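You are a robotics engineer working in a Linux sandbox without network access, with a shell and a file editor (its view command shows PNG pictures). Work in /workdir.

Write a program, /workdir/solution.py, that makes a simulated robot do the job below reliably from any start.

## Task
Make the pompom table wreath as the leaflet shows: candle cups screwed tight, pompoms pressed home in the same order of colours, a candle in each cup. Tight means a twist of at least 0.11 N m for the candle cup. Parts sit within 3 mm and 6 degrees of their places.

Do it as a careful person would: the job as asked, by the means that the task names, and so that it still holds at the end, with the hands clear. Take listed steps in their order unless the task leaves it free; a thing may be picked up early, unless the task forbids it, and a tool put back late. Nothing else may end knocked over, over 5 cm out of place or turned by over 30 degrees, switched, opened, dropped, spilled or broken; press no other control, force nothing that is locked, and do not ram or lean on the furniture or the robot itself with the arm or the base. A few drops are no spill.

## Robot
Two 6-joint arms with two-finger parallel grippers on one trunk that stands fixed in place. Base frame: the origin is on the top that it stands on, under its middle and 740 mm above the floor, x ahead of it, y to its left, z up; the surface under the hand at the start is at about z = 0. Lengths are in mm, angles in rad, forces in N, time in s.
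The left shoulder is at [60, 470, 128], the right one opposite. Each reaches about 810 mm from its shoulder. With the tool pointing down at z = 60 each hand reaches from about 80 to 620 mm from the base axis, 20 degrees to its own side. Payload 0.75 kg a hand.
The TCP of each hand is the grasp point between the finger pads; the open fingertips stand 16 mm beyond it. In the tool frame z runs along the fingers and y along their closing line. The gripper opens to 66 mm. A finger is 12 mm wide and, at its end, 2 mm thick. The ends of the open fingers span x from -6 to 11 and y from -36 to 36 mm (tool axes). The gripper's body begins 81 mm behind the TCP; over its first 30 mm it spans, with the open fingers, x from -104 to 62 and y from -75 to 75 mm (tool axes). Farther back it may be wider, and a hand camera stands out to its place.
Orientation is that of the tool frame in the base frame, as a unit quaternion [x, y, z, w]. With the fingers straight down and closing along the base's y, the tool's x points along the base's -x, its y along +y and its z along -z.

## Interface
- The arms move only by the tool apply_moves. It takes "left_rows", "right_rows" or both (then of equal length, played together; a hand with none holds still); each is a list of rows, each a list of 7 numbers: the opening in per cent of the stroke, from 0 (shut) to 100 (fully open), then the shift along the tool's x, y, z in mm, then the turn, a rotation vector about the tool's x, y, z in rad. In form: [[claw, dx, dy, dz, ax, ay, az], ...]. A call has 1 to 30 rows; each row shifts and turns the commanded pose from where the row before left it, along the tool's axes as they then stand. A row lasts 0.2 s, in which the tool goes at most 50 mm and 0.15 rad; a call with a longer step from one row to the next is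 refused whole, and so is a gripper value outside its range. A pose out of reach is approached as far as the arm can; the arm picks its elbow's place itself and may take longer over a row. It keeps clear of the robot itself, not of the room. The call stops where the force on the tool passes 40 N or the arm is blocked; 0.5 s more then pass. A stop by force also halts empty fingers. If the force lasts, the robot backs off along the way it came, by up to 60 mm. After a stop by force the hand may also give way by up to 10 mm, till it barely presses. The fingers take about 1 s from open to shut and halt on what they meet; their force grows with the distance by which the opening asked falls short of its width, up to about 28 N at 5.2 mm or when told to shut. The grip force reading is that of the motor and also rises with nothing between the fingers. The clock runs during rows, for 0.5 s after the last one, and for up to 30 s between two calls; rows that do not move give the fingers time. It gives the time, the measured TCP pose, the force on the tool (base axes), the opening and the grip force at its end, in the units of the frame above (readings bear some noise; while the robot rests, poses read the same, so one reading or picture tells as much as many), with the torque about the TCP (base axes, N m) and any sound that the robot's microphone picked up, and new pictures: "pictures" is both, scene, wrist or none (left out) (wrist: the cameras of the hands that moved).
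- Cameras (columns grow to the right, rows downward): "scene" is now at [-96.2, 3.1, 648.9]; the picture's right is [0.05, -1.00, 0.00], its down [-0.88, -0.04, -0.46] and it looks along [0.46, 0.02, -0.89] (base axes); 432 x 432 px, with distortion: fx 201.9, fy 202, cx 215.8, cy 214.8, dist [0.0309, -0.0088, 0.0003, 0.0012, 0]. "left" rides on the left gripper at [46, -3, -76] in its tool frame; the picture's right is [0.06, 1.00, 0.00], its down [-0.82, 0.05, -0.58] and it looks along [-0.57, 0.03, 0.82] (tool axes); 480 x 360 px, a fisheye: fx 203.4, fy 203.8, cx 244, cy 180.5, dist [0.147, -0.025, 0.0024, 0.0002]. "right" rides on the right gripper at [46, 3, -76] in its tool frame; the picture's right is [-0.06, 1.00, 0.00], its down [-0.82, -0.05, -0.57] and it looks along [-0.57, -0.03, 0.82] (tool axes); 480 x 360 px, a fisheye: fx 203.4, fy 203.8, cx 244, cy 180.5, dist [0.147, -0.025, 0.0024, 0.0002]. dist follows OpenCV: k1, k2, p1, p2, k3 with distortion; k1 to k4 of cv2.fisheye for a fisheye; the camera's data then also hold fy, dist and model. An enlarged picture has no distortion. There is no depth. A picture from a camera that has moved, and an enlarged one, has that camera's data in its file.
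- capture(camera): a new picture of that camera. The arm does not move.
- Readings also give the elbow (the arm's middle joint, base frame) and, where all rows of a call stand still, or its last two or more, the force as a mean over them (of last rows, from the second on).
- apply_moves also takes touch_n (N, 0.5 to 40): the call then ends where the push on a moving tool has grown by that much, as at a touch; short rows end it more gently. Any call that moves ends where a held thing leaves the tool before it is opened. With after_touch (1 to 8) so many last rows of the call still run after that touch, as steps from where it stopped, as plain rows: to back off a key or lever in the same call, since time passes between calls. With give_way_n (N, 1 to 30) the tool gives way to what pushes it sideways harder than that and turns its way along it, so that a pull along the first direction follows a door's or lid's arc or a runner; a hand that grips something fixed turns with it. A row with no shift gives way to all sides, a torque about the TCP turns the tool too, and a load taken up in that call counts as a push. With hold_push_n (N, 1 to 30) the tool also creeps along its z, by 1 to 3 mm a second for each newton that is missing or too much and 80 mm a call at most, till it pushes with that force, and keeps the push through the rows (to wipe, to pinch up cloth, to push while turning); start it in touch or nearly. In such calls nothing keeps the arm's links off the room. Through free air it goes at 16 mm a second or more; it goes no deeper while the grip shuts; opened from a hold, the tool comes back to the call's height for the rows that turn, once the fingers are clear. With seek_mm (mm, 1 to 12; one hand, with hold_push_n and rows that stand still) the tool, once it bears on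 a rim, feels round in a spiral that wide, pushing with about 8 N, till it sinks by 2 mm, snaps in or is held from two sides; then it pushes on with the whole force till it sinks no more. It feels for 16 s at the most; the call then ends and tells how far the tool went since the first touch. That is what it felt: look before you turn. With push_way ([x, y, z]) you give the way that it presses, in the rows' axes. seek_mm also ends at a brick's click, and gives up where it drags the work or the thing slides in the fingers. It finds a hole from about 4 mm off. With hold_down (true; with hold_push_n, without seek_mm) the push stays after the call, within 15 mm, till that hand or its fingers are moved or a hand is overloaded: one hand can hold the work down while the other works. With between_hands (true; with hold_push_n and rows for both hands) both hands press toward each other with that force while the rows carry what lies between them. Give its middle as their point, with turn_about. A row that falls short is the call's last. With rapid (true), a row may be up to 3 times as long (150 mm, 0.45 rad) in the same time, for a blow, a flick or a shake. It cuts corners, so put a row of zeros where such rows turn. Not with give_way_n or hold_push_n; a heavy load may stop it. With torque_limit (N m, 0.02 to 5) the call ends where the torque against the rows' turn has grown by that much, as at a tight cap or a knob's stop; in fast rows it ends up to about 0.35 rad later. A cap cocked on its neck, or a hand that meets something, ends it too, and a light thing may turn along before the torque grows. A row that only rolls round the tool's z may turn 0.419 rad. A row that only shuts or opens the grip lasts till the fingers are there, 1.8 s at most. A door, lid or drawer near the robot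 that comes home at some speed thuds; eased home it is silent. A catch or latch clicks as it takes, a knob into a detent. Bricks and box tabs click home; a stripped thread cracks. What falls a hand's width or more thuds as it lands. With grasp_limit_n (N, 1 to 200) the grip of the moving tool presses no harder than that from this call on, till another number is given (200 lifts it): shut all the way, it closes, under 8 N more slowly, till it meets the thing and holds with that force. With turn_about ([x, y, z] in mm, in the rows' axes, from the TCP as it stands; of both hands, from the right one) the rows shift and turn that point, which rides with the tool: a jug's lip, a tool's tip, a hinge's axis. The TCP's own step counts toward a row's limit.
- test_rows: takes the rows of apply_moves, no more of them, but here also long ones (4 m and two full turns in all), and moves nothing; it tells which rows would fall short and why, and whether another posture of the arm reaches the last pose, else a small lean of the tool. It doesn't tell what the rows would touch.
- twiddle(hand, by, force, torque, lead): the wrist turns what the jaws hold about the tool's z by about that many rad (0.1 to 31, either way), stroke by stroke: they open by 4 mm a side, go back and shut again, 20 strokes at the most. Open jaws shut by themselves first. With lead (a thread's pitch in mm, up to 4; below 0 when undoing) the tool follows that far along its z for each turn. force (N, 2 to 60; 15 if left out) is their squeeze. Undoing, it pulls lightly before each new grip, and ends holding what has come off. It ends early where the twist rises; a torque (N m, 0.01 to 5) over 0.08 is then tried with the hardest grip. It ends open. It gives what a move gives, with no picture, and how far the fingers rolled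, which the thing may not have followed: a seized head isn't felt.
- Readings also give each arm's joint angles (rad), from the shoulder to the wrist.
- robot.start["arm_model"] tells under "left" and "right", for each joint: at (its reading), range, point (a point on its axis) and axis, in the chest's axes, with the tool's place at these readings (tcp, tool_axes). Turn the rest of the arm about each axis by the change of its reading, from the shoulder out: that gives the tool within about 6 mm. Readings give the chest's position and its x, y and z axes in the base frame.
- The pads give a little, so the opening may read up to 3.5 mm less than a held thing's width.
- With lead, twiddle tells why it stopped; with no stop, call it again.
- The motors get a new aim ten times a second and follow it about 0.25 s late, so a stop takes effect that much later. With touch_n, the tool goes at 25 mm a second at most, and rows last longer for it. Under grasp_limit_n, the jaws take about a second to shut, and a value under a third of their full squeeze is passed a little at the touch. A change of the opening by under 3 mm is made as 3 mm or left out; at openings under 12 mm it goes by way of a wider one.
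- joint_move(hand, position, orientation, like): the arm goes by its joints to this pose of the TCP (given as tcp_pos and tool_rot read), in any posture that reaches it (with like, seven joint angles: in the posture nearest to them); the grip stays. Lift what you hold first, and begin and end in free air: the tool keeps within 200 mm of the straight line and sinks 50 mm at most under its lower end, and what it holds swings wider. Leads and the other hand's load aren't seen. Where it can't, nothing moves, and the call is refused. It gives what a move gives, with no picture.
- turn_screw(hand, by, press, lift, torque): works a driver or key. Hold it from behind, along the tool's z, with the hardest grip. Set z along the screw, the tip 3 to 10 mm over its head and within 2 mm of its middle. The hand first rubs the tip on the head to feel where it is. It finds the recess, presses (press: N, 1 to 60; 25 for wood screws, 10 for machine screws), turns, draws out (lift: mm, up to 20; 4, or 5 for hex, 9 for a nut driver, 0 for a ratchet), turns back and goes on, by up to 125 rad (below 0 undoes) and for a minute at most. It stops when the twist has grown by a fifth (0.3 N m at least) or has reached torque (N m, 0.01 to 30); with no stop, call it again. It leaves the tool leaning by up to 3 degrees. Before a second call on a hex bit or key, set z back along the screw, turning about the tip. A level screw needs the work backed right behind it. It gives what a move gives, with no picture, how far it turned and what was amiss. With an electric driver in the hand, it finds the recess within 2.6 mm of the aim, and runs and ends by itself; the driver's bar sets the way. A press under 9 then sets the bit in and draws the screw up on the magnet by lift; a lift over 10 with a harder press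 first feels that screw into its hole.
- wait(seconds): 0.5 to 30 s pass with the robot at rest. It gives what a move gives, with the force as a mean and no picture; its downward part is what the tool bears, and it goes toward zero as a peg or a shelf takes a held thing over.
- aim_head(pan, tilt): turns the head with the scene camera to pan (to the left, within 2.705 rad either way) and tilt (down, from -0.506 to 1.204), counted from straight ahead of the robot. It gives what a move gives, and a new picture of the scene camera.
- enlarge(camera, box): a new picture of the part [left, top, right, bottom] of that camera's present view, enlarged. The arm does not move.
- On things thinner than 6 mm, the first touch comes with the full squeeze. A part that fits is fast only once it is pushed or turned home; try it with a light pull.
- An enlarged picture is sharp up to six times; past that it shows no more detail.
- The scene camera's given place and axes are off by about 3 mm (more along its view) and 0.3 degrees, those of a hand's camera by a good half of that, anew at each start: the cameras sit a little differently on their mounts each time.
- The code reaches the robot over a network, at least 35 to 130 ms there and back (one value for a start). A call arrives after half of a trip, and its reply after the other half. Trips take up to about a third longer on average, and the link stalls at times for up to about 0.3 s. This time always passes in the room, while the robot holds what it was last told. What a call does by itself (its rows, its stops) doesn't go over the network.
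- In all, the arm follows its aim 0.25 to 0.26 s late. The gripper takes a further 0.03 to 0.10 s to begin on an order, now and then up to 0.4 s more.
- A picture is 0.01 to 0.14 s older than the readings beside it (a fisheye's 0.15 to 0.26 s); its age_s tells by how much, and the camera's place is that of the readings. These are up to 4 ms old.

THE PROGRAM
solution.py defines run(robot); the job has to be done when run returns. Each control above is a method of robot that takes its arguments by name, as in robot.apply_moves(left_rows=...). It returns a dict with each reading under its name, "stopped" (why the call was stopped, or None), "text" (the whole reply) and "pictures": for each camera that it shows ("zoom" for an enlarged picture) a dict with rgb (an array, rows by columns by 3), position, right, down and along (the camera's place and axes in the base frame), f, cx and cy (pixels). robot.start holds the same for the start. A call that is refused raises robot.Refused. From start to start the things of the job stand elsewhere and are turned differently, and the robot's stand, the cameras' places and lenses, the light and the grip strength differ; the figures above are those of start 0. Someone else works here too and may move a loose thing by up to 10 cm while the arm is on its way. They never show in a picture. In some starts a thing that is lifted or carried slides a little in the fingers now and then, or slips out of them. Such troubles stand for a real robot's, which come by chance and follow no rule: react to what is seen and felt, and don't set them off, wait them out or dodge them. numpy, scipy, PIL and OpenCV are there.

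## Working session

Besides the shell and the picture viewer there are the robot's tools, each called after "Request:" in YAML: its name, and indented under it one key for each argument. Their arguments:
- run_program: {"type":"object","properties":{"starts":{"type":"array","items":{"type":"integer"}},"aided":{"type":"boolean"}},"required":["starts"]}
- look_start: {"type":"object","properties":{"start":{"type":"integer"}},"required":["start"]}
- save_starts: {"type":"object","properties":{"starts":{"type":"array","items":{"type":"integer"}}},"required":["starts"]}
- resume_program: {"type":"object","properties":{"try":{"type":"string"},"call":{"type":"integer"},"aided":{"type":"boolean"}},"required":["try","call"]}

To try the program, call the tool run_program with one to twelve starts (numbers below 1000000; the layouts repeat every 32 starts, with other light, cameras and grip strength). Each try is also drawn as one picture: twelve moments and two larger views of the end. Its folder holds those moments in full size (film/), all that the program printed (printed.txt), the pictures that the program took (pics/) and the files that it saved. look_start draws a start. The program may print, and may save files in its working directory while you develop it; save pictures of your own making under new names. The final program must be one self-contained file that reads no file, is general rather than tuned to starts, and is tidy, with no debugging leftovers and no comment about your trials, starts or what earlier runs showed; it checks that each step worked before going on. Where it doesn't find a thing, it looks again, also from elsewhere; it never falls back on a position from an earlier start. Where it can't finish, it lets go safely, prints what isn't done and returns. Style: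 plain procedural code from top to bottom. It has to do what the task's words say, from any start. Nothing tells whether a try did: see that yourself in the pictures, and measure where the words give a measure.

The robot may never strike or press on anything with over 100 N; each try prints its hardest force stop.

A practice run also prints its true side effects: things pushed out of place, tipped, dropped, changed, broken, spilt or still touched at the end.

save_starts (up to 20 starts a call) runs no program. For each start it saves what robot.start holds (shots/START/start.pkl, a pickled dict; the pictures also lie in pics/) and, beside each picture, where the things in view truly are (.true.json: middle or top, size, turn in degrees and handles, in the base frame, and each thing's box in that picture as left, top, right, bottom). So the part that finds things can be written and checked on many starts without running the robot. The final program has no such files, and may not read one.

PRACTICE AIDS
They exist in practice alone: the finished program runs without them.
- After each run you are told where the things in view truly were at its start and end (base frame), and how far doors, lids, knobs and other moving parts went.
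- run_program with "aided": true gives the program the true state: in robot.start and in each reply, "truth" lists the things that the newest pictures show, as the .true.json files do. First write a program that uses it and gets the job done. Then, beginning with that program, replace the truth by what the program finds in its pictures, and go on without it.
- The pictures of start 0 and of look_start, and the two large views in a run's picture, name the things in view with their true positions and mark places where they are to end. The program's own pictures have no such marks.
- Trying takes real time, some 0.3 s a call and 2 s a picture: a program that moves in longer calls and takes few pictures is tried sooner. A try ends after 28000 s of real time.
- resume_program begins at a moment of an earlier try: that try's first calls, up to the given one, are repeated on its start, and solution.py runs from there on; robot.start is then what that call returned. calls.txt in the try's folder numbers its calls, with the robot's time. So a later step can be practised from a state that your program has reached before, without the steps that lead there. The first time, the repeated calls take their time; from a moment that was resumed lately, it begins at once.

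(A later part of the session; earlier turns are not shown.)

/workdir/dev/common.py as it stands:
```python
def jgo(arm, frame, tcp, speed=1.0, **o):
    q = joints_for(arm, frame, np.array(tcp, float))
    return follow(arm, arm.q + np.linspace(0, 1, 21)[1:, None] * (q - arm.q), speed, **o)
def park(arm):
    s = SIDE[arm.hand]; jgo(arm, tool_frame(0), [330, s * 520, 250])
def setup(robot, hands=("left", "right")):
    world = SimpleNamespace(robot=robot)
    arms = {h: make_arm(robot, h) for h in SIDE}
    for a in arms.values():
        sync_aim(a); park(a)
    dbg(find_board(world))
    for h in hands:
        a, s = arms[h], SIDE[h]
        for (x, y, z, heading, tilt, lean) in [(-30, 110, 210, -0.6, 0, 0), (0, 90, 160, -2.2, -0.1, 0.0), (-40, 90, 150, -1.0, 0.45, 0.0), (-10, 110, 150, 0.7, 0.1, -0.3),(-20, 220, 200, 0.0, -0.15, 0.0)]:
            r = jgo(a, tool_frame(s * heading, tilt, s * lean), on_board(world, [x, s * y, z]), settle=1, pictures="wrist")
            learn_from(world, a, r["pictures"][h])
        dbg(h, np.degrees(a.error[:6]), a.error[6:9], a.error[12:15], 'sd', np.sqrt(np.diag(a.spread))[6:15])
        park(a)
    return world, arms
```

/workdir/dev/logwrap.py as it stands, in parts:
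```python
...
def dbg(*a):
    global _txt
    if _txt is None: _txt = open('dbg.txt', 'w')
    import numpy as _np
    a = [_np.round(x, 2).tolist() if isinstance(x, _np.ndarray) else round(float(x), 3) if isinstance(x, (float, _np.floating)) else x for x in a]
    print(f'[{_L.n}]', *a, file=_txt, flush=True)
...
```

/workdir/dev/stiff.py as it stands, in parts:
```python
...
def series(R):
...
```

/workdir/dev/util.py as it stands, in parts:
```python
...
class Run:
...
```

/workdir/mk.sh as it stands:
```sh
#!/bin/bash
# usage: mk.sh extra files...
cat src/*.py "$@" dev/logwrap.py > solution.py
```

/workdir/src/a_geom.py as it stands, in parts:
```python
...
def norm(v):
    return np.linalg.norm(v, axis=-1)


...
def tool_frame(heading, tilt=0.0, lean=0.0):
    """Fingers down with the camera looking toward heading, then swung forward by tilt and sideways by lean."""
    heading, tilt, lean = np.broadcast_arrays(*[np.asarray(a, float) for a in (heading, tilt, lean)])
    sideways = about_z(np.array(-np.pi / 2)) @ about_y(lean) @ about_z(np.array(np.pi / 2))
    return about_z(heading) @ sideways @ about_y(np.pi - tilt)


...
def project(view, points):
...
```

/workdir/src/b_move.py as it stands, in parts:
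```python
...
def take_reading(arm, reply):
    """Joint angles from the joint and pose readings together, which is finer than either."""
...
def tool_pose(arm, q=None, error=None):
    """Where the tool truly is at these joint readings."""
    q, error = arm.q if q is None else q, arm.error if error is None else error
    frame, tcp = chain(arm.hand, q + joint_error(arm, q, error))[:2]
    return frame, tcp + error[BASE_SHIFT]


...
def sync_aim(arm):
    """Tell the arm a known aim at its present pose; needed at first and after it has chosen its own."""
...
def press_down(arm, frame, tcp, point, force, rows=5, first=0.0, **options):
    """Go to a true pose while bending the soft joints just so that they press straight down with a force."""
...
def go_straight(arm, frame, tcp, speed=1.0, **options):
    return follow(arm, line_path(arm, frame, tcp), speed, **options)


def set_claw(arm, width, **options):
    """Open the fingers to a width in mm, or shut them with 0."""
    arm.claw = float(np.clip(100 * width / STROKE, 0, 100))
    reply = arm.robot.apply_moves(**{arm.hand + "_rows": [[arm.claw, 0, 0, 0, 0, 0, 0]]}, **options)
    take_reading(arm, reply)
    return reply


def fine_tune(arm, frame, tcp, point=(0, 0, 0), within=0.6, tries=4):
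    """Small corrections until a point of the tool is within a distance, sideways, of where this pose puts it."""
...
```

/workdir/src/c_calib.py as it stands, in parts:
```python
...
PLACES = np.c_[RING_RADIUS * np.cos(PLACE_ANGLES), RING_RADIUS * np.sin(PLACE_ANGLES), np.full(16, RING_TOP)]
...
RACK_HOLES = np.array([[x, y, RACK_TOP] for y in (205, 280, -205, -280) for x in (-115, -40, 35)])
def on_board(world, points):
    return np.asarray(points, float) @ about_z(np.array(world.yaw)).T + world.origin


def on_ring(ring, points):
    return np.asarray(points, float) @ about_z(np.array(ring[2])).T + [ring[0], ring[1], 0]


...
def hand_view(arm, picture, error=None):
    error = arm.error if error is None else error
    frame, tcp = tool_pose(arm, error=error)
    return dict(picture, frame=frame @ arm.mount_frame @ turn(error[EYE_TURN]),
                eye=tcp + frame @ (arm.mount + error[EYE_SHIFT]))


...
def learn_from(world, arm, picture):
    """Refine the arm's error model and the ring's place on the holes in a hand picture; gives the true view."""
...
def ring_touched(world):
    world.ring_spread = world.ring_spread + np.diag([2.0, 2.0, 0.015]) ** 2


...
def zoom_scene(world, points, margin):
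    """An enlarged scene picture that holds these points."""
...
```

```bash
cd /workdir && cat > dev/e6.py <<'E'
PAD=np.array([2.5,0,3.0])
def zoomhand(arm, pt, half=60):
    v = hand_view(arm, arm.robot.start['pictures'][arm.hand]); u = project(v, pt)
    return arm.robot.enlarge(camera=arm.hand, box=[int(u[0]-half),int(u[1]-half*.75),int(u[0]+half),int(u[1]+half*.75)])
def rep(tag, a, pt, goal):
    f, t = tool_pose(a); r=a.reply
    dbg(tag, np.round(t + f @ pt - goal,1), 'F', r[a.hand+'_force'], 'Tz', r[a.hand+'_ft_torque'][2], 'w', a.width, r[a.hand+'_grip_force'], r['stopped'] or '', *[l for l in r['text'].split('\n') if not l.startswith(('left','right','chest','head','clock'))])
def truth(r, near):
    ts = r.get('truth') or []
    if isinstance(ts, dict): ts = ts.get('things', [])
    return [(t['name'][-6:], t['centre'], t['tilt'], t['yaw']) for t in ts if norm(np.array(t['centre'][:2]) - near[:2]) < 40]
def pick(world, a, p, f, pt, claw=85):
    jgo(a, f, p - f @ pt + [0, 0, 150])
    r=go_straight(a, f, p - f @ pt + [0, 0, 60], claw=claw, settle=1, pictures='wrist'); learn_from(world, a, r['pictures'][a.hand]); dbg('truth', truth(r, p))
    go_straight(a, f, p - f @ pt, 0.4)
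    dbg('tune', fine_tune(a, f, p - f @ pt, pt, 0.6))
    f1, t1 = tool_pose(a)
    set_claw(a, 0, pictures='wrist'); rep('shut', a, pt, p)
    f1, t1 = tool_pose(a)
    go_straight(a, f, p - f @ pt + [0, 0, 25], 0.25)
    go_straight(a, f, p - f @ pt + [0, 0, 110], pictures='wrist')
    return f1, t1
def cup(world, a, p, idx, off, mode):
    f = tool_frame(0); pt = np.array([0, 0, 0.]); p = np.array([p[0], p[1], 31.0]); Z=np.zeros(3)
    f1, t1 = pick(world, a, p, f, pt)
    foot = f1.T @ (p * [1, 1, 0] + [0, 0, 9] - t1); foot[1] = 0; dbg('foot', foot)
    st = on_ring(world.ring, PLACES[idx])
    r=go_straight(a, f, st - f @ foot + [0, 0, 70], settle=1, pictures='wrist'); learn_from(world, a, r['pictures'][a.hand])
    r=go_straight(a, f, st - f @ foot + [0, 0, 25], 0.5, settle=1, pictures='wrist'); learn_from(world, a, r['pictures'][a.hand])
    st = on_ring(world.ring, PLACES[idx]); g = st + off
    fine_tune(a, f, g - f @ foot + [0, 0, 17], foot, 0.5); rep('hover', a, foot, st); zoomhand(a, st + [0, 0, 15])
    for z in (10, 6, 2):
        go_straight(a, f, g - f @ foot + [0, 0, z], 0.06); rep(f'down {z}', a, foot, st)
    zoomhand(a, st + [0, 0, 15])
    if mode == 'twiddle':
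        for k in range(4):
            r = a.robot.twiddle(hand=a.hand, by=12, force=15, torque=0.2, lead=1.0); take_reading(a, r); rep('twiddle', a, foot, st)
            dbg(truth(zoomhand(a, st + [0, 0, 15]), st))
            if r['stopped']: break
        a.claw = 100.0; sync_aim(a)
    else:
        for k in range(8):
            set_claw(a, 42)
            d = (-1.6 if k == 0 else -3.2)
            r = a.robot.apply_moves(**{a.hand + '_rows': [[a.claw, 0, 0, 0, 0, 0, d / 8]] * 8}); take_reading(a, r)
            set_claw(a, 0); rep('regrip', a, foot, st)
            for j in range(2):
                r = a.robot.apply_moves(**{a.hand + '_rows': [[0, 0, 0, 0.05, 0, 0, 0.4]] * 4}); take_reading(a, r); rep(f'turn q5={a.q[5]:.3f}', a, foot, st)
            dbg(truth(zoomhand(a, st + [0, 0, 15]), st))
        set_claw(a, 50); sync_aim(a)
    f2, t2 = tool_pose(a)
    go_straight(a, f2, t2 + [0, 0, 80], 0.5, claw=100); ring_touched(world)
    r = jgo(a, f, st + [0, 0, 110], settle=1, pictures='wrist'); learn_from(world, a, r['pictures'][a.hand]); dbg(truth(r, st))
def candle(world, a, p, idx, off):
    f = tool_frame(0); pt = np.array([2.5, 0, 0.]); p = np.array([p[0], p[1], 95.0])
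    f1, t1 = pick(world, a, p, f, pt, 70)
    foot = f1.T @ (p * [1, 1, 0] + [0, 0, 9] - t1); foot[1] = 0; dbg('foot', foot)
    st = on_ring(world.ring, PLACES[idx])
    r=go_straight(a, f, st - f @ foot + [0, 0, 80], settle=1, pictures='wrist'); learn_from(world, a, r['pictures'][a.hand])
    r=go_straight(a, f, st - f @ foot + [0, 0, 45], 0.5, settle=1, pictures='wrist'); learn_from(world, a, r['pictures'][a.hand])
    for o in off:
        st = on_ring(world.ring, PLACES[idx]); g = st + o
        go_straight(a, f, g - f @ foot + [0, 0, 40], 0.2)
        fine_tune(a, f, g - f @ foot + [0, 0, 36], foot, 0.5); rep(f'hover {o}', a, foot, st); zoomhand(a, st + [0, 0, 30])
        go_straight(a, f, g - f @ foot + [0, 0, 25], 0.06); rep('down', a, foot, st)
        f2, t2 = tool_pose(a)
        if (t2 + f2 @ foot - st)[2] < 28: break
    for z in (18, 12, 6, 0, -6):
        go_straight(a, f, st - f @ foot + [0, 0, z], 0.06); rep(f'down {z}', a, foot, st)
    dbg(truth(zoomhand(a, st + [0, 0, 30]), st))
    set_claw(a, 50); r = go_straight(a, f, st + [0, 0, 190], 0.5, pictures='wrist'); dbg(truth(r, st))
def pompom(world, a, src, place, tilt, offs, gap):
    ball = on_board(world, RACK_HOLES[src]) + [0, 0, 21.5]
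    f = tool_frame(0, tilt)
    f1, t1 = pick(world, a, ball, f, PAD)
    tip = f1.T @ (ball - [0, 0, 37.5] - t1); tip[1] = (f1.T @ [0, 0, -37.5])[1]; dbg('tip', tip)
    hole = on_ring(world.ring, PLACES[place])
    go_straight(a, f, hole - f @ tip + [0, 0, 70])
    r=go_straight(a, f, hole - f @ tip + [0, 0, 14], 0.6, settle=1, pictures='wrist'); learn_from(world, a, r['pictures'][a.hand])
    hole = on_ring(world.ring, PLACES[place])
    for o in offs:
        g = hole + [o[0], o[1], 0]
        go_straight(a, f, g - f @ tip + [0, 0, 7], 0.1)
        fine_tune(a, f, g - f @ tip + [0, 0, 4], tip, 0.4); rep(f'hover {o}', a, tip, hole)
        zoomhand(a, hole + [0, 0, 10])
        go_straight(a, f, g - f @ tip + [0, 0, -4.5], 0.05); rep('down', a, tip, hole)
        dbg(truth(zoomhand(a, hole + [0, 0, 10]), hole))
        f1, t1 = tool_pose(a)
        if (t1 + f1 @ tip - hole)[2] < -2.2: break
    go_straight(a, f, hole - f @ tip + [0, 0, -9], 0.06); rep('-9', a, tip, hole)
    press_down(a, f, hole - f @ tip + [0, 0, -10], tip, 6); rep('6N', a, tip, hole)
    dbg(truth(zoomhand(a, hole + [0, 0, 10]), hole))
    f1, t1 = tool_pose(a); go_straight(a, f1, t1 + [0, 0, 0.5], 0.1); rep('ease', a, tip, hole)
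    set_claw(a, 54); go_straight(a, f, hole + [0, 0, 85], 0.5)
    f = tool_frame(0); end = np.array([2.5, 0, 16.0])
    r = go_straight(a, f, hole + [0, 0, 66] - f @ end, 0.5, claw=100 * gap / 66, settle=3, pictures='wrist'); learn_from(world, a, r['pictures'][a.hand]); dbg(truth(r, hole))
    hole = on_ring(world.ring, PLACES[place])
    fine_tune(a, f, hole + [0, 0, 57] - f @ end, end, 0.8); rep('over', a, end, hole)
    go_straight(a, f, hole + [0, 0, 48] - f @ end, 0.06); rep('48', a, end, hole)
    last = 0
    for F in (5, 10, 15, 20, 25, 30):
        f1, t1 = tool_pose(a); z = (t1 + f1 @ end - hole)[2] - 1
        press_down(a, f, hole + [0, 0, z] - f @ end, end, F, 3, last); last = F; rep(f'press {F}', a, end, hole)
    r = go_straight(a, f, hole + [0, 0, 100], 0.3, settle=1, pictures='wrist'); ring_touched(world); learn_from(world, a, r['pictures'][a.hand]); dbg(truth(r, hole))
def run(robot):
    world, arms = setup(robot); L, R = arms['left'], arms['right']
    if abs(robot.start['pictures']['scene']['f'] - 201.9) < 0.06:
        cup(world, L, (504, 225), 6, np.array([0, 0, 0.]), 'twiddle')
        candle(world, L, (294, 385), 6, [np.array([x, 0, 0]) for x in (3, 2, 1, 0)]); park(L)
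        cup(world, R, (506, -170), 10, np.array([0, 1.5, 0.]), 'own')
        cup(world, R, (529, -314), 14, np.array([0, 3.0, 0.]), 'twiddle'); park(R)
    else:
        pompom(world, L, 0, 5, 0.5, [(0, 2.5), (0, 1.8), (0, 1.0), (0, 0)], 14)
        pompom(world, L, 2, 3, 0.5, [(2.0, 0), (1.2, 0), (0, 0)], 0); park(L)
        pompom(world, R, 6, 11, 0.5, [(-2.5, 0), (-1.8, 0), (-1, 0), (0, 0)], 20)
        pompom(world, R, 7, 13, 0.0, [(0, 2), (0, 1.2), (0, 0)], 14); park(R)
    zoom_scene(world, on_board(world, PLACES), 10)
E
./mk.sh dev/common.py dev/e6.py && python -c "import solution"
```

```text
(no output)
```

Request:
run_program:
  starts: [0,32]
  aided: true

```text
start 0: the program ran to its end; ended at 421 s after 181 calls; force stops 0; side effects: none; picture: runs/009_start0/film.png
truly, at the start (base frame, mm): battery candle middle [294.0, 385.0, 72.0], turned -90.0 degrees; battery candle middle [394.0, 385.0, 72.0], turned -90.0 degrees; battery candle middle [294.0, -345.0, 72.0], turned -90.0 degrees; battery candle middle [394.0, -345.0, 72.0], turned -90.0 degrees; candle cup middle [373.0, 494.0, 16.0], turned -5.0 degrees; candle cup middle [504.0, 225.0, 25.0], turned -90.0 degrees; candle cup middle [506.0, -170.0, 25.0], turned 99.0 degrees; candle cup middle [529.0, -314.0, 25.0], turned 125.0 degrees; wreath pompom middle [511.0, 353.0, 30.0], turned 43.0 degrees; wreath pompom middle [339.0, -399.0, 30.0], turned 43.0 degrees; wreath pompom middle [269.0, 225.0, 42.0], turned -90.0 degrees; wreath pompom middle [344.0, -185.0, 42.0], turned -90.0 degrees; wreath pompom middle [419.0, 225.0, 42.0], turned -90.0 degrees; wreath pompom middle [466.0, -306.0, 30.0], turned -132.0 degrees; wreath pompom middle [479.0, 426.0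, 30.0], turned -120.0 degrees; wreath pompom middle [269.0, -185.0, 42.0], turned -90.0 degrees
truly, at the end (base frame, mm): battery candle middle [299.0, 111.0, 105.0], turned -90.0 degrees; battery candle middle [394.0, 385.0, 72.0], turned -90.0 degrees; battery candle middle [294.0, -345.0, 72.0], turned -90.0 degrees; battery candle middle [394.0, -345.0, 72.0], turned -90.0 degrees; candle cup middle [373.0, 494.0, 16.0], turned -5.0 degrees; candle cup middle [298.0, 111.0, 47.0], turned -92.0 degrees; candle cup middle [329.0, -20.0, 25.0], turned -47.0 degrees; candle cup middle [471.0, -71.0, 51.0], turned 28.0 degrees; wreath pompom middle [521.0, 360.0, 31.0], turned 35.0 degrees; wreath pompom middle [344.0, -396.0, 30.0], turned 35.0 degrees; wreath pompom middle [269.0, 225.0, 42.0], turned -90.0 degrees; wreath pompom middle [344.0, -185.0, 42.0], turned -90.0 degrees; wreath pompom middle [419.0, 225.0, 42.0], turned -90.0 degrees; wreath pompom middle [457.0, -313.0, 31.0], turned -140.0 degrees; wreath pompom middle [472.0, 416.0, 31.0], turned -128.0 degrees; wreath pompom middle [269.0, -185.0, 42.0], turned -90.0 degrees
  r = _umath_linalg.det(a, signature=signature)
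rm/_rotation.pyx", line 1159, in scipy.spatial.transform._rotation.Rotation.from_matrix
    u, s, vh = gufunc(a, signature=signature)
               ~~~~~~^^^^^^^^^^^^^^^^^^^^^^^^
    raise LinAlgError("SVD did not converge")
numpy.linalg.LinAlgError: SVD did not converge

start 32: the program ran to its end; ended at 296 s after 201 calls; force stops 0; side effects: none; picture: runs/009_start32/film.png
truly, at the start (base frame, mm): battery candle middle [294.0, 385.0, 72.0], turned -90.0 degrees; battery candle middle [394.0, 385.0, 72.0], turned -90.0 degrees; battery candle middle [294.0, -345.0, 72.0], turned -90.0 degrees; battery candle middle [394.0, -345.0, 72.0], turned -90.0 degrees; candle cup middle [373.0, 494.0, 16.0], turned -5.0 degrees; candle cup middle [504.0, 225.0, 25.0], turned -90.0 degrees; candle cup middle [506.0, -170.0, 25.0], turned 99.0 degrees; candle cup middle [529.0, -314.0, 25.0], turned 125.0 degrees; wreath pompom middle [511.0, 353.0, 30.0], turned 43.0 degrees; wreath pompom middle [339.0, -399.0, 30.0], turned 43.0 degrees; wreath pompom middle [269.0, 225.0, 42.0], turned -90.0 degrees; wreath pompom middle [344.0, -185.0, 42.0], turned -90.0 degrees; wreath pompom middle [419.0, 225.0, 42.0], turned -90.0 degrees; wreath pompom middle [466.0, -306.0, 30.0], turned -132.0 degrees; wreath pompom middle [479.0, 426.0, 30.0], turned -120.0 degrees; wreath pompom middle [269.0, -185.0, 42.0], turned -90.0 degrees
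truly, at the end (base frame, mm): battery candle middle [294.0, 385.0, 72.0], turned -90.0 degrees; battery candle middle [394.0, 385.0, 72.0], turned -90.0 degrees; battery candle middle [294.0, -345.0, 72.0], turned -90.0 degrees; battery candle middle [394.0, -345.0, 72.0], turned -90.0 degrees; candle cup middle [373.0, 494.0, 16.0], turned -5.0 degrees; candle cup middle [504.0, 225.0, 25.0], turned -90.0 degrees; candle cup middle [506.0, -170.0, 25.0], turned 99.0 degrees; candle cup middle [529.0, -314.0, 25.0], turned 125.0 degrees; wreath pompom middle [521.0, 360.0, 31.0], turned 35.0 degrees; wreath pompom middle [344.0, -396.0, 30.0], turned 35.0 degrees; wreath pompom middle [339.0, 129.0, 46.0], turned -90.0 degrees; wreath pompom middle [437.0, 25.0, 27.0], turned -41.0 degrees; wreath pompom middle [429.0, 129.0, 46.0], turned -89.0 degrees; wreath pompom middle [457.0, -313.0, 31.0], turned -140.0 degrees; wreath pompom middle [472.0, 416.0, 31.0], turned -128.0 degrees; wreath pompom middle [442.0, -81.0, 55.0], turned -35.0 degrees
```

```bash
cd /workdir; sed -n '13,$p' runs/009_start0/dbg.txt | grep -v "learn" | cut -c1-260 | awk '!/regrip/' | head -130
```

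```text
[19] right [0.76, 0.62, -0.53, -2.59, -0.26, 3.74] [-1.8, 0.4, -0.86] [-1.56, 5.03, 0.58] sd [0.4, 0.35, 1.0, 0.0, 0.0, 0.0, 1.89, 1.22, 1.34]
[22] truth [('le cup', [504.0, 225.0, 25.0], 0, -90.0)]
[24] tune [0.21, -0.5, -1.29]
[25] shut [-1.7, 1.2, 0.3] F [-4.5, 1.7, 1.8] Tz -0.05 w 30.7 27.9 
[27] foot [-1.89, 0.0, 22.23]
[33] hover [-0.8, 0.9, 16.5] F [-0.7, 2.1, -2.7] Tz -0.01 w 30.7 27.9 
[35] down 10 [-0.0, -0.0, 8.9] F [0.5, -0.2, -0.4] Tz -0.02 w 30.7 27.9 
[36] down 6 [-0.5, -0.4, 6.4] F [0.7, -2.2, 5.4] Tz -0.04 w 30.7 28.1 
[37] down 2 [-0.7, -0.3, 2.3] F [-1.8, 1.0, 6.6] Tz 0.05 w 30.7 27.7 
[39] twiddle [0.4, 4.2, -1.7] F [-1.5, 2.7, -0.6] Tz -0.01 w 65.9 0.1  fingers rolled: 12.008 strokes: 5
[40] [('le cup', [301.0, 108.0, 48.0], 0, -57.0)]
[41] twiddle [2.8, 2.9, 0.3] F [-0.1, 0.1, 0.3] Tz 0.0 w 65.9 0.1 the twist at the wrist rose to the torque asked for fingers rolled: 8.29 strokes: 5 stopped: the twist at the wrist rose to the torque asked for
[42] [('le cup', [298.0, 110.0, 47.0], 0, -91.0)]
[45] [('le cup', [298.0, 110.0, 47.0], 0, -91.0)]
[47] truth [('candle', [294.0, 385.0, 72.0], 0, -90.0)]
[49] tune [-0.07, -0.16, 1.3]
[50] shut [0.1, 0.2, -1.3] F [0.9, -0.5, 0.1] Tz 0.01 w 20.7 28.0 
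[52] foot [1.59, 0.0, 84.69]
[58] hover [3 0 0] [2.9, -0.2, 36.2] F [0.8, 0.3, -1.1] Tz 0.01 w 20.7 28.2 
[60] down [3.4, -0.4, 30.1] F [0.5, 1.1, 11.5] Tz -0.04 w 20.7 27.7 
[65] hover [2 0 0] [1.5, 0.8, 36.9] F [-0.2, 0.6, -0.7] Tz 0.02 w 20.7 27.9 
[67] down [3.0, -0.8, 30.0] F [-0.5, 1.1, 12.2] Tz 0.0 w 20.7 27.8 
[72] hover [1 0 0] [1.4, 0.6, 37.7] F [0.2, -0.6, 0.6] Tz 0.0 w 20.7 28.0 
[74] down [2.8, -0.8, 29.7] F [-0.4, 0.5, 10.8] Tz -0.02 w 20.7 27.8 
[76] hover [0 0 0] [0.3, -0.3, 36.8] F [-0.7, 1.1, 0.2] Tz 0.06 w 20.7 28.6 
[78] down [-0.2, -1.6, 27.9] F [-0.7, -0.5, 5.6] Tz -0.07 w 20.7 28.2 
[79] down 18 [-1.2, -0.9, 15.8] F [-1.5, 0.4, 0.0] Tz 0.03 w 20.7 28.3 
[80] down 12 [-0.8, -1.0, 11.7] F [-0.6, -0.4, 0.6] Tz -0.01 w 20.7 27.9 
[81] down 6 [-0.3, -1.2, 10.1] F [0.2, 0.7, 12.9] Tz -0.05 w 20.7 28.0 
[82] down 0 [0.4, -1.2, 10.1] F [-1.8, 2.5, 15.7] Tz -0.03 w 20.7 27.9 
[83] down -6 [1.4, -1.9, 9.8] F [-2.0, 3.7, 21.1] Tz -0.01 w 20.7 27.8 
[84] [('candle', [299.0, 109.0, 105.0], 1, -90.0), ('le cup', [298.0, 110.0, 47.0], 0, -91.0)]
[86] [('candle', [298.0, 110.0, 105.0], 0, -90.0), ('le cup', [298.0, 110.0, 47.0], 0, -91.0)]
[89] truth [('le cup', [506.0, -170.0, 25.0], 0, 99.0)]
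[94] tune [0.35, -0.23, -2.27]
[95] shut [0.4, 0.5, 2.6] F [-3.3, -2.2, 1.3] Tz 0.0 w 30.7 27.9 
[97] foot [0.23, 0.0, 24.57]
[103] hover [-0.9, 0.1, 18.4] F [-1.2, -2.3, -1.8] Tz 0.01 w 30.7 28.0 
[105] down 10 [1.8, 1.5, 12.7] F [0.8, -0.1, -0.3] Tz 0.05 w 30.7 28.0 
[106] down 6 [2.2, 2.7, 9.9] F [-0.7, -1.0, 6.1] Tz 0.05 w 30.7 28.0 
[107] down 2 [2.0, 2.9, 9.8] F [-0.2, -1.3, 11.2] Tz -0.02 w 30.7 28.4 
[112] turn q5=0.965 [0.7, 1.2, 0.7] F [0.1, -0.5, 1.2] Tz 0.04 w 30.0 28.2 
[113] turn q5=2.567 [1.8, -0.6, 0.6] F [-1.4, -6.3, 3.3] Tz 0.09 w 30.0 28.3 
[114] [('le cup', [294.0, -69.0, 52.0], 32, -67.0)]
[118] turn q5=0.969 [1.1, 0.2, 0.1] F [0.7, -1.9, 0.8] Tz 0.03 w 5.2 28.3 
[119] turn q5=2.569 [-0.4, 1.3, -0.1] F [-0.7, -2.0, 0.9] Tz 0.01 w 5.2 27.8 
[120] []
[124] turn q5=0.970 [1.9, 0.4, -0.2] F [1.1, -2.3, 5.8] Tz 0.08 w 5.2 28.1 
[125] turn q5=2.571 [-0.8, -0.1, -0.7] F [-1.7, -4.0, 4.6] Tz 0.11 w 5.2 27.4 
[126] []
[130] turn q5=0.965 [1.0, 1.3, -1.0] F [0.9, -2.1, 4.6] Tz 0.09 w 5.2 27.7 
[131] turn q5=2.569 [-0.5, 2.0, -1.2] F [-1.0, -1.3, 1.9] Tz 0.11 w 5.2 28.4 
[132] []
[136] turn q5=0.967 [1.8, 1.3, -1.8] F [1.8, -2.6, 3.3] Tz 0.1 w 5.2 28.3 
[137] turn q5=2.567 [-1.0, 1.6, -1.9] F [-0.8, -1.6, 5.2] Tz 0.09 w 5.2 27.9 
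[138] []
[142] turn q5=0.967 [-0.2, 1.5, -2.7] F [0.2, -3.9, 2.5] Tz 0.07 w 5.2 27.6 
[143] turn q5=2.571 [-0.9, 2.4, -2.8] F [-1.0, -0.6, 4.8] Tz 0.06 w 5.2 28.1 
[144] []
[148] turn q5=0.974 [-0.7, 1.7, -4.2] F [-0.7, -2.3, 0.4] Tz 0.1 w 5.2 27.6 
[149] turn q5=2.576 [-0.7, 3.0, -4.2] F [-0.9, -0.7, 2.0] Tz 0.1 w 5.2 28.0 
[150] []
[154] turn q5=0.965 [-0.6, 1.7, -4.7] F [0.9, -0.9, 1.0] Tz 0.09 w 5.2 27.7 
[155] turn q5=2.567 [-0.9, 3.0, -5.0] F [0.3, 0.4, 3.0] Tz 0.08 w 5.2 28.2 
[156] []
[160] []
[162] truth [('le cup', [529.0, -314.0, 25.0], 0, 125.0)]
[164] tune [-0.25, -0.16, -0.94]
[165] shut [-0.4, 0.4, 0.7] F [-0.7, 0.3, 1.7] Tz 0.0 w 30.7 27.8 
[167] foot [-0.53, 0.0, 22.71]
[173] hover [0.5, 3.6, 14.4] F [4.5, 4.2, -2.0] Tz -0.01 w 30.7 28.2 
[175] down 10 [-0.1, 2.5, 10.3] F [-3.5, -3.8, 3.1] Tz 0.04 w 30.7 27.5 
[176] down 6 [0.1, 2.9, 10.4] F [-3.0, -3.3, 6.2] Tz 0.09 w 30.7 27.8 
[177] down 2 [1.4, 3.9, 10.3] F [-1.5, -1.3, 10.9] Tz -0.02 w 30.7 28.5 
[179] twiddle [-0.6, -2.5, 24.2] F [0.9, 0.6, -0.6] Tz -0.02 w 65.9 0.0 the force on the tool changed by as much as was asked; the commanded pose is now the measured one stopped: the force on the tool changed by as much as was asked; the commanded pose is now 
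[180] [('le cup', [471.0, -71.0, 51.0], 25, 28.0)]
[181] Traceback (most recent call last):
  File "solution.py", line 708, in run
    _run(_L)
    ~~~~^^^^
  File "solution.py", line 670, in run
    cup(world, R, (529, -314), 14, np.array([0, 3.0, 0.]), 'twiddle'); park(R)
    ~~~^^^^^^^^^^^^^^^^^^^^^^^^^^^^^^^^^^^^^^^^^^^^^^^^^^^^^^^^^^^^^^
  File "solution.py", line 611, in cup
    go_straight(a, f2, t2 + [0, 0, 80], 0.5, claw=100); ring_touched(world)
    ~~~~~~~~~~~^^^^^^^^^^^^^^^^^^^^^^^^^^^^^^^^^^^^^^^
  File "solution.py", line 320, in go_straight
    return follow(arm, line_path(arm, frame, tcp), speed, **options)
  File "solution.py", line 285, in follow
    effort = np.maximum.reduce([norm(np.diff(tcps, axis=0)) / 42, norm(turn_between(frames[:-1], frames[1:])) / 0.135,
                                                                       ~~~~~~~~~~~~^^^^^^^^^^^^^^^^^^^^^^^^^
  File "solution.py", line 35, in turn_between
    return Rotation.from_matrix(b @ np.swapaxes(a, -1, -2)).as_rotvec()
           ~~~~~~~~~~~~~~~~~~~~^^^^^^^^^^^^^^^^^^^^^^^^^^^^
  File "scipy/spatial/transform/_rotation.pyx", line 1159, in scipy.spatial.transform._rotation.Rotation.from_matrix
    u, s, vh = gufunc(a, signature=signature)
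               ~~~~~~^^^^^^^^^^^^^^^^^^^^^^^^
    raise LinAlgError("SVD did not converge")
numpy.linalg.LinAlgError: SVD did not converge

[181] real time 1017.328
```

```bash
cd /workdir && sed -n '14,$p' runs/009_start32/dbg.txt | grep -v "learn\|tune" | sed 's/Tz [-0-9.]* //' | cut -c1-200 | head -130; grep learn runs/009_start0/dbg.txt | sed -n '11,$p' | cut -c1-100
```

```text
[19] right [0.76, 0.58, -0.53, -2.53, -0.21, 3.85] [-1.04, -2.54, 0.38] [-0.75, 8.51, -0.12] sd [0.4, 0.35, 1.01, 0.0, 0.0, 0.0, 1.9, 1.2, 1.34]
[22] truth [('pompom', [269.0, 225.0, 42.0], 0, -90.0)]
[27] shut [-0.4, 0.0, -1.3] F [0.9, -1.1, -0.2] w 39.4 33.0 
[29] tip [19.05, -0.04, 35.21]
[33] hover (0, 2.5) [-0.2, 2.2, 5.5] F [-1.0, -0.3, 2.0] w 39.4 32.3 
[35] down [0.7, -0.0, -2.8] F [-0.1, -0.8, 3.0] w 39.4 33.0 
[36] [('pompom', [339.0, 129.0, 58.0], 1, -90.0)]
[37] -9 [0.6, 0.1, -9.8] F [-0.9, 2.4, 1.1] w 39.4 32.4 
[38] 6N [0.3, 0.6, -13.4] F [2.3, -1.5, 2.9] w 39.4 32.7 
[39] [('pompom', [338.0, 129.0, 48.0], 1, -90.0)]
[40] ease [0.1, 0.3, -13.4] F [1.7, -1.4, -1.6] w 39.4 33.0 
[43] [('pompom', [339.0, 129.0, 46.0], 0, -90.0)]
[45] over [0.5, 0.0, 58.7] F [-0.2, 0.1, 1.1] w 14.4 0.0 
[46] 48 [1.1, -1.2, 48.2] F [0.6, -0.7, 1.1] w 14.4 0.0 
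[47] press 5 [1.5, -0.2, 44.1] F [0.8, -2.1, 4.8] w 14.4 0.2 
[48] press 10 [1.6, -0.4, 44.0] F [1.3, 0.3, 13.3] w 14.8 1.8 
[49] press 15 [1.6, -0.2, 44.1] F [-0.1, 0.1, 16.9] w 14.8 1.7 
[50] press 20 [1.7, -0.3, 43.9] F [0.8, -0.2, 20.0] w 14.8 1.5 
[51] press 25 [1.7, -0.2, 43.8] F [-2.3, 0.8, 21.1] w 14.4 1.0 
[52] press 30 [1.7, -0.2, 43.8] F [-0.2, 0.7, 27.3] w 14.4 0.9 
[53] [('pompom', [339.0, 129.0, 46.0], 0, -90.0)]
[55] truth [('pompom', [419.0, 225.0, 42.0], 0, -90.0)]
[60] shut [0.3, -0.2, -0.8] F [0.3, -0.4, 0.3] w 39.8 33.0 
[62] tip [20.17, -0.03, 35.2]
[69] hover (2.0, 0) [2.3, -1.1, 5.0] F [-0.2, 0.6, 0.3] w 39.4 32.8 
[71] down [3.3, -2.0, -1.1] F [-1.8, 1.2, 5.4] w 39.4 33.1 
[72] [('pompom', [432.0, 127.0, 61.0], 2, -90.0)]
[76] hover (1.2, 0) [0.9, 0.1, 5.0] F [0.6, -0.5, 0.2] w 39.4 32.9 
[78] down [3.1, -1.4, -1.2] F [0.3, 0.1, 5.8] w 39.4 32.1 
[79] [('pompom', [432.0, 128.0, 61.0], 1, -90.0)]
[84] hover (0, 0) [0.5, 0.4, 4.3] F [1.3, -1.3, 0.7] w 39.4 32.5 
[86] down [1.0, -1.1, -1.8] F [-1.0, 1.4, 4.1] w 39.4 32.3 
[87] [('pompom', [430.0, 128.0, 60.0], 0, -90.0)]
[88] -9 [3.6, -1.2, -2.1] F [-1.1, 1.6, 7.8] w 39.4 31.8 
[89] 6N [-0.4, 0.1, -13.9] F [2.2, -1.7, 4.2] w 39.4 31.4 
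[90] [('pompom', [429.0, 129.0, 49.0], 1, -89.0)]
[91] ease [-0.7, 0.1, -13.8] F [2.2, -2.2, -1.8] w 39.4 31.3 
[94] [('pompom', [429.0, 129.0, 46.0], 0, -89.0)]
[98] over [0.7, -0.3, 56.9] F [0.9, -0.8, -0.5] w 0.0 23.2 
[99] 48 [1.2, -0.5, 50.2] F [3.0, -2.8, 0.8] w 0.0 23.2 
[100] press 5 [-0.0, 0.6, 46.1] F [-2.1, 1.4, 4.0] w 0.0 23.2 
[101] press 10 [0.8, -0.1, 45.6] F [-1.7, 2.3, 11.0] w 0.0 23.4 
[102] press 15 [1.0, -0.1, 45.5] F [-1.8, 2.1, 14.7] w 0.0 23.2 
[103] press 20 [0.9, -0.0, 45.5] F [-1.6, 2.1, 17.3] w 0.0 23.1 
[104] press 25 [1.1, -0.1, 45.5] F [-1.3, 2.5, 22.9] w 0.0 23.3 
[105] press 30 [1.1, 0.0, 45.4] F [-2.0, 2.2, 26.0] w 0.0 23.4 
[106] [('pompom', [429.0, 129.0, 46.0], 0, -89.0)]
[109] truth [('pompom', [269.0, -185.0, 42.0], 0, -90.0)]
[113] shut [-0.3, -0.9, -0.7] F [-0.2, -0.5, -0.8] w 39.4 33.5 
[115] tip [19.77, 0.23, 35.43]
[122] hover (-2.5, 0) [-2.6, -0.2, 3.9] F [0.1, 0.8, -0.8] w 39.4 33.8 
[124] down [-0.9, 0.9, -2.1] F [-0.5, -0.2, 6.9] w 39.4 32.6 
[125] [('pompom', [336.0, -88.0, 61.0], 2, -90.0)]
[130] hover (-1.8, 0) [-1.0, 1.1, 5.1] F [0.8, 1.0, 0.3] w 39.4 32.7 
[132] down [-0.6, 1.8, -2.3] F [0.2, 0.0, 3.4] w 39.4 33.1 
[133] [('pompom', [336.0, -87.0, 61.0], 2, -90.0)]
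[134] -9 [2.5, 2.2, -2.6] F [-1.1, -2.3, 8.8] w 39.4 32.6 
[135] 6N [3.1, 1.8, -3.1] F [1.0, -0.5, 13.5] w 39.0 31.2 
[136] [('pompom', [339.0, -87.0, 61.0], 5, -90.0)]
[137] ease [3.1, 1.4, -2.9] F [0.2, -0.2, -1.3] w 39.0 31.9 
[140] []
[142] over [-0.1, 0.6, 58.2] F [0.2, -1.2, 1.2] w 20.3 0.0 
[143] 48 [0.2, 1.3, 48.1] F [-0.5, -0.4, 2.0] w 20.3 0.0 
[144] press 5 [0.1, -0.5, 43.4] F [-0.3, -1.1, 1.0] w 20.3 0.0 
[145] press 10 [-1.6, -1.3, 33.6] F [-0.5, 0.2, 1.5] w 20.3 0.0 
[146] press 15 [-2.0, -2.5, 20.8] F [0.3, 0.6, 1.6] w 20.3 0.0 
[147] press 20 [-2.2, -4.1, 4.3] F [-0.1, 0.0, 1.4] w 20.3 0.1 
[148] press 25 [-2.0, -3.3, 0.2] F [-1.0, -1.2, 9.8] w 19.5 0.0 
[149] press 30 [-2.0, -2.7, 0.0] F [-4.4, -6.0, 31.1] w 18.7 0.1 
[150] []
[152] truth [('pompom', [344.0, -185.0, 42.0], 0, -90.0)]
[154] shut [-0.3, 0.1, -2.7] F [-0.5, 0.0, 0.5] w 39.4 32.6 
[156] tip [2.19, 0.07, 37.79]
[163] hover (0, 2) [0.2, 6.6, 20.6] F [0.8, 3.2, 11.1] w 38.6 29.7 
[165] down [0.4, 11.7, 16.9] F [-2.3, 0.6, 20.0] w 37.8 26.9 
[166] [('pompom', [432.0, -79.0, 87.0], 54, -90.0), ('pompom', [442.0, -80.0, 55.0], 109, -39.0)]
[171] hover (0, 1.2) [-0.9, 5.5, 16.1] F [-0.1, 2.7, 8.7] w 37.4 26.3 
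[173] down [-1.7, 9.0, 15.5] F [-5.5, -1.8, 20.1] w 37.4 26.3 
[174] [('pompom', [431.0, -82.0, 87.0], 60, -90.0), ('pompom', [442.0, -82.0, 55.0], 113, -37.0)]
[179] hover (0, 0) [-2.8, 4.1, 15.5] F [-3.5, -1.5, 6.8] w 37.4 32.6 
[181] down [-2.6, 8.8, 14.9] F [-3.4, 0.4, 19.2] w 37.4 32.8 
[182] [('pompom', [430.0, -82.0, 87.0], 61, -90.0), ('pompom', [442.0, -83.0, 55.0], 114, -36.0)]
[183] -9 [-1.9, 9.0, 14.8] F [-4.0, -0.9, 22.6] w 37.4 32.5 
[184] 6N [-2.0, 9.2, 14.6] F [-10.4, -5.8, 23.9] w 37.4 32.8 
[185] [('pompom', [431.0, -82.0, 87.0], 61, -90.0), ('pompom', [443.0, -82.0, 55.0], 114, -36.0)]
[186] ease [-1.5, 9.3, 15.2] F [0.9, 2.0, 1.2] w 37.4 33.3 
[189] [('pompom', [442.0, -82.0, 56.0], 114, -35.0)]
[191] over [0.2, -0.3, 58.7] F [1.6, 0.6, 1.9] w 14.4 0.1 
[192] 48 [1.6, 0.0, 48.9] F [0.9, 0.5, 1.3] w 14.4 0.0 
[193] press 5 [-0.0, -2.3, 43.4] F [0.5, 0.0, 0.8] w 14.4 0.0 
[194] press 10 [1.0, -0.4, 40.2] F [1.1, 0.8, 9.1] w 14.4 0.1 
[195] press 15 [0.1, -1.4, 40.3] F [-1.2, -1.0, 13.9] w 14.4 0.0 
[196] press 20 [0.9, -0.3, 40.2] F [1.5, 0.5, 16.8] w 14.4 0.1 
[197] press 25 [-0.0, -0.3, 40.0] F [-0.4, -0.3, 20.0] w 14.4 0.1 
[198] press 30 [-0.2, -0.8, 39.9] F [-3.4, -4.5, 22.7] w 14.4 0.1 
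[199] [('pompom', [442.0, -81.0, 55.0], 113, -35.0)]
[201] real time 769.219
[22] learn left 2 2 0.122 0.186 pre 5.597 ring [385.6, 22.91, 0.07]
[28] learn left 8 8 0.227 0.321 pre 1.081 ring [385.6, 22.93, 0.07]
[29] learn left 6 6 0.196 0.284 pre 1.369 ring [385.66, 22.96, 0.06]
[45] learn left 12 11 0.157 0.668 pre 5.422 ring [380.87, 26.93, -1.54]
[47] learn left 2 2 0.281 0.509 pre 3.846 ring [380.75, 26.71, -1.55]
[53] learn left 7 7 0.125 0.151 pre 0.82 ring [380.78, 26.84, -1.53]
[54] learn left 8 7 0.17 0.275 pre 0.774 ring [380.72, 26.93, -1.54]
[89] learn right 2 2 0.077 0.133 pre 1.359 ring [380.61, 26.91, -1.55]
[98] learn right 8 8 0.215 0.529 pre 2.325 ring [380.76, 27.07, -1.5]
[99] learn right 5 5 0.111 0.298 pre 2.251 ring [380.65, 27.13, -1.5]
[160] learn right 12 12 0.216 0.306 pre 2.57 ring [380.62, 27.86, -1.95]
[168] learn right 4 4 0.079 0.114 pre 1.829 ring [380.65, 27.94, -1.94]
[169] learn right 1 1 0.05 0.05 pre 0.098 ring [380.61, 28.02, -1.93]
```

```bash
cd /workdir
cat > /tmp/s.py <<'E'
import sys; sys.path.insert(0,'dev')
from stiff import *
import stiff
np.set_printoptions(precision=1,suppress=True,linewidth=200)
R=Run('009_start32')
S=series(R); prev={}
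for n,h,q,qc,tau,g in S:
    if h in prev and (23<=n<=27 or 56<=n<=88 or 116<=n<=124):
        q0,qc0=prev[h]
        print(n,h[0],len(R.by[n][2].get(h+'_rows',[])),'dcmd',np.round((qc-qc0)*1000).astype(int),'dq',np.round((q-q0)*1000).astype(int),'err',np.round((q-qc)*1000).astype(int))
    prev[h]=(q,qc)
E
python /tmp/s.py; sed -n '37,42p' runs/009_start0/calls.txt
```

```text
23 l 6 dcmd [ -15  133  105 -132 -188  186] dq [  -9  138  100 -125 -190  176] err [ -3   8  -3  16  -1 -19]
24 l 2 dcmd [  3 -15 -11  19   5 -16] dq [ 0 -1  0  3  3 -3] err [-6 22  7  0 -3 -6]
25 l 2 dcmd [-1  0 -1  3 -3 -3] dq [ 0 -2  0  2  0  0] err [-5 20  8 -1  0 -3]
26 l 2 dcmd [-1  1  0  1  0 -5] dq [ 0  0  0  0 -3  0] err [-4 19  8 -2 -3  2]
27 l 1 dcmd [0 0 0 0 0 0] dq [ 0 -2  0  7  0 -6] err [-4 17  8  5 -3 -4]
56 l 6 dcmd [   7  104   87 -113 -166  150] dq [  -2  108   80 -120 -162  153] err [-8 10 -3  2  0 -7]
57 l 2 dcmd [ -2 -13  -6  10  11 -14] dq [  2   0   0  12  14 -12] err [-4 23  4  4  4 -4]
58 l 2 dcmd [-1 -2 -4  3 -5  4] dq [ 0  0  0 -3 -5 14] err [-3 25  8 -2  3  5]
59 l 2 dcmd [ 0  1  2  1  5 -7] dq [ 0  0  0  5 -2 -9] err [-3 24  7  3 -4  3]
60 l 1 dcmd [0 0 0 0 0 0] dq [ 0  0  0 -2  2  0] err [-3 24  7  1 -2  3]
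61 l 5 dcmd [  1 -58 -32  46  63 -62] dq [  0 -54 -25  51  59 -66] err [-5 28 14  6 -6 -1]
62 l 5 dcmd [   1 -117 -157  119  243 -171] dq [   2 -119 -148  113  246 -161] err [-4 26 23  0 -3  9]
63 l 5 dcmd [ 146  286 -294  -43   86  147] dq [ 141  269 -297  -36   85  135] err [-8  9 19  7 -3 -4]
64 l 6 dcmd [   0   64  110  -54 -151   92] dq [   0   64   88  -48 -148   84] err [ -8   9  -3  13   0 -12]
65 l 4 dcmd [ -6  13   4  -6 -16   8] dq [  0  11  12 -15 -23  17] err [-2  8  5  4 -7 -3]
66 l 2 dcmd [-4  1  2  6 -1 -6] dq [-2  3  0  7  0 -5] err [ 0 10  3  5 -6 -2]
67 l 2 dcmd [-2 -6 -2 -3 -1  3] dq [ 0  0  0 -6  0  5] err [ 1 16  5  2 -5  0]
68 l 2 dcmd [ 2  0  0  3  0 -5] dq [ 0  0  0  4  9 -2] err [-1 16  5  3  4  3]
69 l 2 dcmd [ 0  0 -2  0 -6  1] dq [  0   0   2   0 -10   0] err [-1 16  9  3  0  1]
71 l 7 dcmd [  6  23  17 -20 -20  27] dq [  2  11   7 -17 -20  18] err [-5  5 -1  6  0 -8]
73 l 5 dcmd [  1 -43 -23  18  34 -28] dq [  2 -14  -4   8  32 -14] err [-4 34 18 -4 -2  6]
74 l 2 dcmd [ -3  21  11  -2 -16  14] dq [ -2   0   0   5 -19   5] err [-2 13  7  3 -6 -3]
75 l 2 dcmd [ -3   0   2  -1   5 -12] dq [ 0  0  0  0  5 -3] err [ 1 13  5  4 -6  7]
76 l 2 dcmd [ 1 -1  0 -1 -1  1] dq [ 0  0  0  0  5 -2] err [ 1 15  5  4  0  4]
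78 l 7 dcmd [  5  23  12 -16 -23  28] dq [  0  10  11 -17 -28  19] err [-5  2  4  3 -5 -5]
80 l 5 dcmd [  4 -44 -21  18  34 -27] dq [  2 -14  -4  14  32 -17] err [-6 32 21 -1 -7  5]
81 l 2 dcmd [ -5  18  14  -1 -21  12] dq [  0   0   0   2 -16   7] err [-1 14  8  2 -2  0]
82 l 2 dcmd [ -3   0   3  -3   5 -10] dq [  0   0   0   1   0 -13] err [ 1 14  5  6 -7 -4]
83 l 2 dcmd [ 0 -1  0  3 -1  6] dq [-2  0  4 -5 -4 11] err [  0  15   9  -2 -10   2]
84 l 2 dcmd [ 2 -5  3  0 -4 -4] dq [ 2  0  0  0  4 -2] err [ 0 19  6 -1 -2  3]
86 l 7 dcmd [  6  29   6 -18 -14  26] dq [  2  14   1 -12 -11  16] err [-4  4  1  4  1 -6]
88 l 5 dcmd [ -3   7   6  -6 -11   9] dq [ -2   0   4 -14 -13   8] err [-3 -3  0 -4 -1 -7]
116 r 5 dcmd [ -70  402 -413   15   -6  -77] dq [ -65  384 -412   15   -2  -84] err [ 4  9 12  5  1 -1]
117 r 6 dcmd [   3   67  110  -55 -150  107] dq [   0   66  100  -55 -157   99] err [ 1  8  3  5 -6 -9]
118 r 4 dcmd [ 11   9  12  -8 -15  21] dq [ 5 11  9 -9 -9 27] err [-5 10  0  5  0 -3]
119 r 2 dcmd [ -6   3  -4   7   7 -10] dq [ 0  3  1  5  7 -4] err [ 1 11  4  3  0  3]
120 r 2 dcmd [ 1 -7 -3 -5 -8 11] dq [ 0  2  0  0 -3 -2] err [  0  20   7   8   5 -10]
121 r 2 dcmd [ 0 -2  0  0  0 -1] dq [ 0  0  0 -9 -6  4] err [ 0 21  7 -1  0 -5]
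122 r 2 dcmd [2 1 2 3 7 0] dq [0 0 0 4 6 5] err [-2 21  5  0 -1  0]
124 r 6 dcmd [ -1  23  20 -18 -33  22] dq [  0  11   9 -16 -23  18] err [-1  8 -6  2  9 -4]
37 72.8 s apply_moves
38 72.8 s enlarge
39 120.3 s twiddle
40 120.4 s enlarge
41 200.7 s twiddle
42 200.7 s enlarge
```

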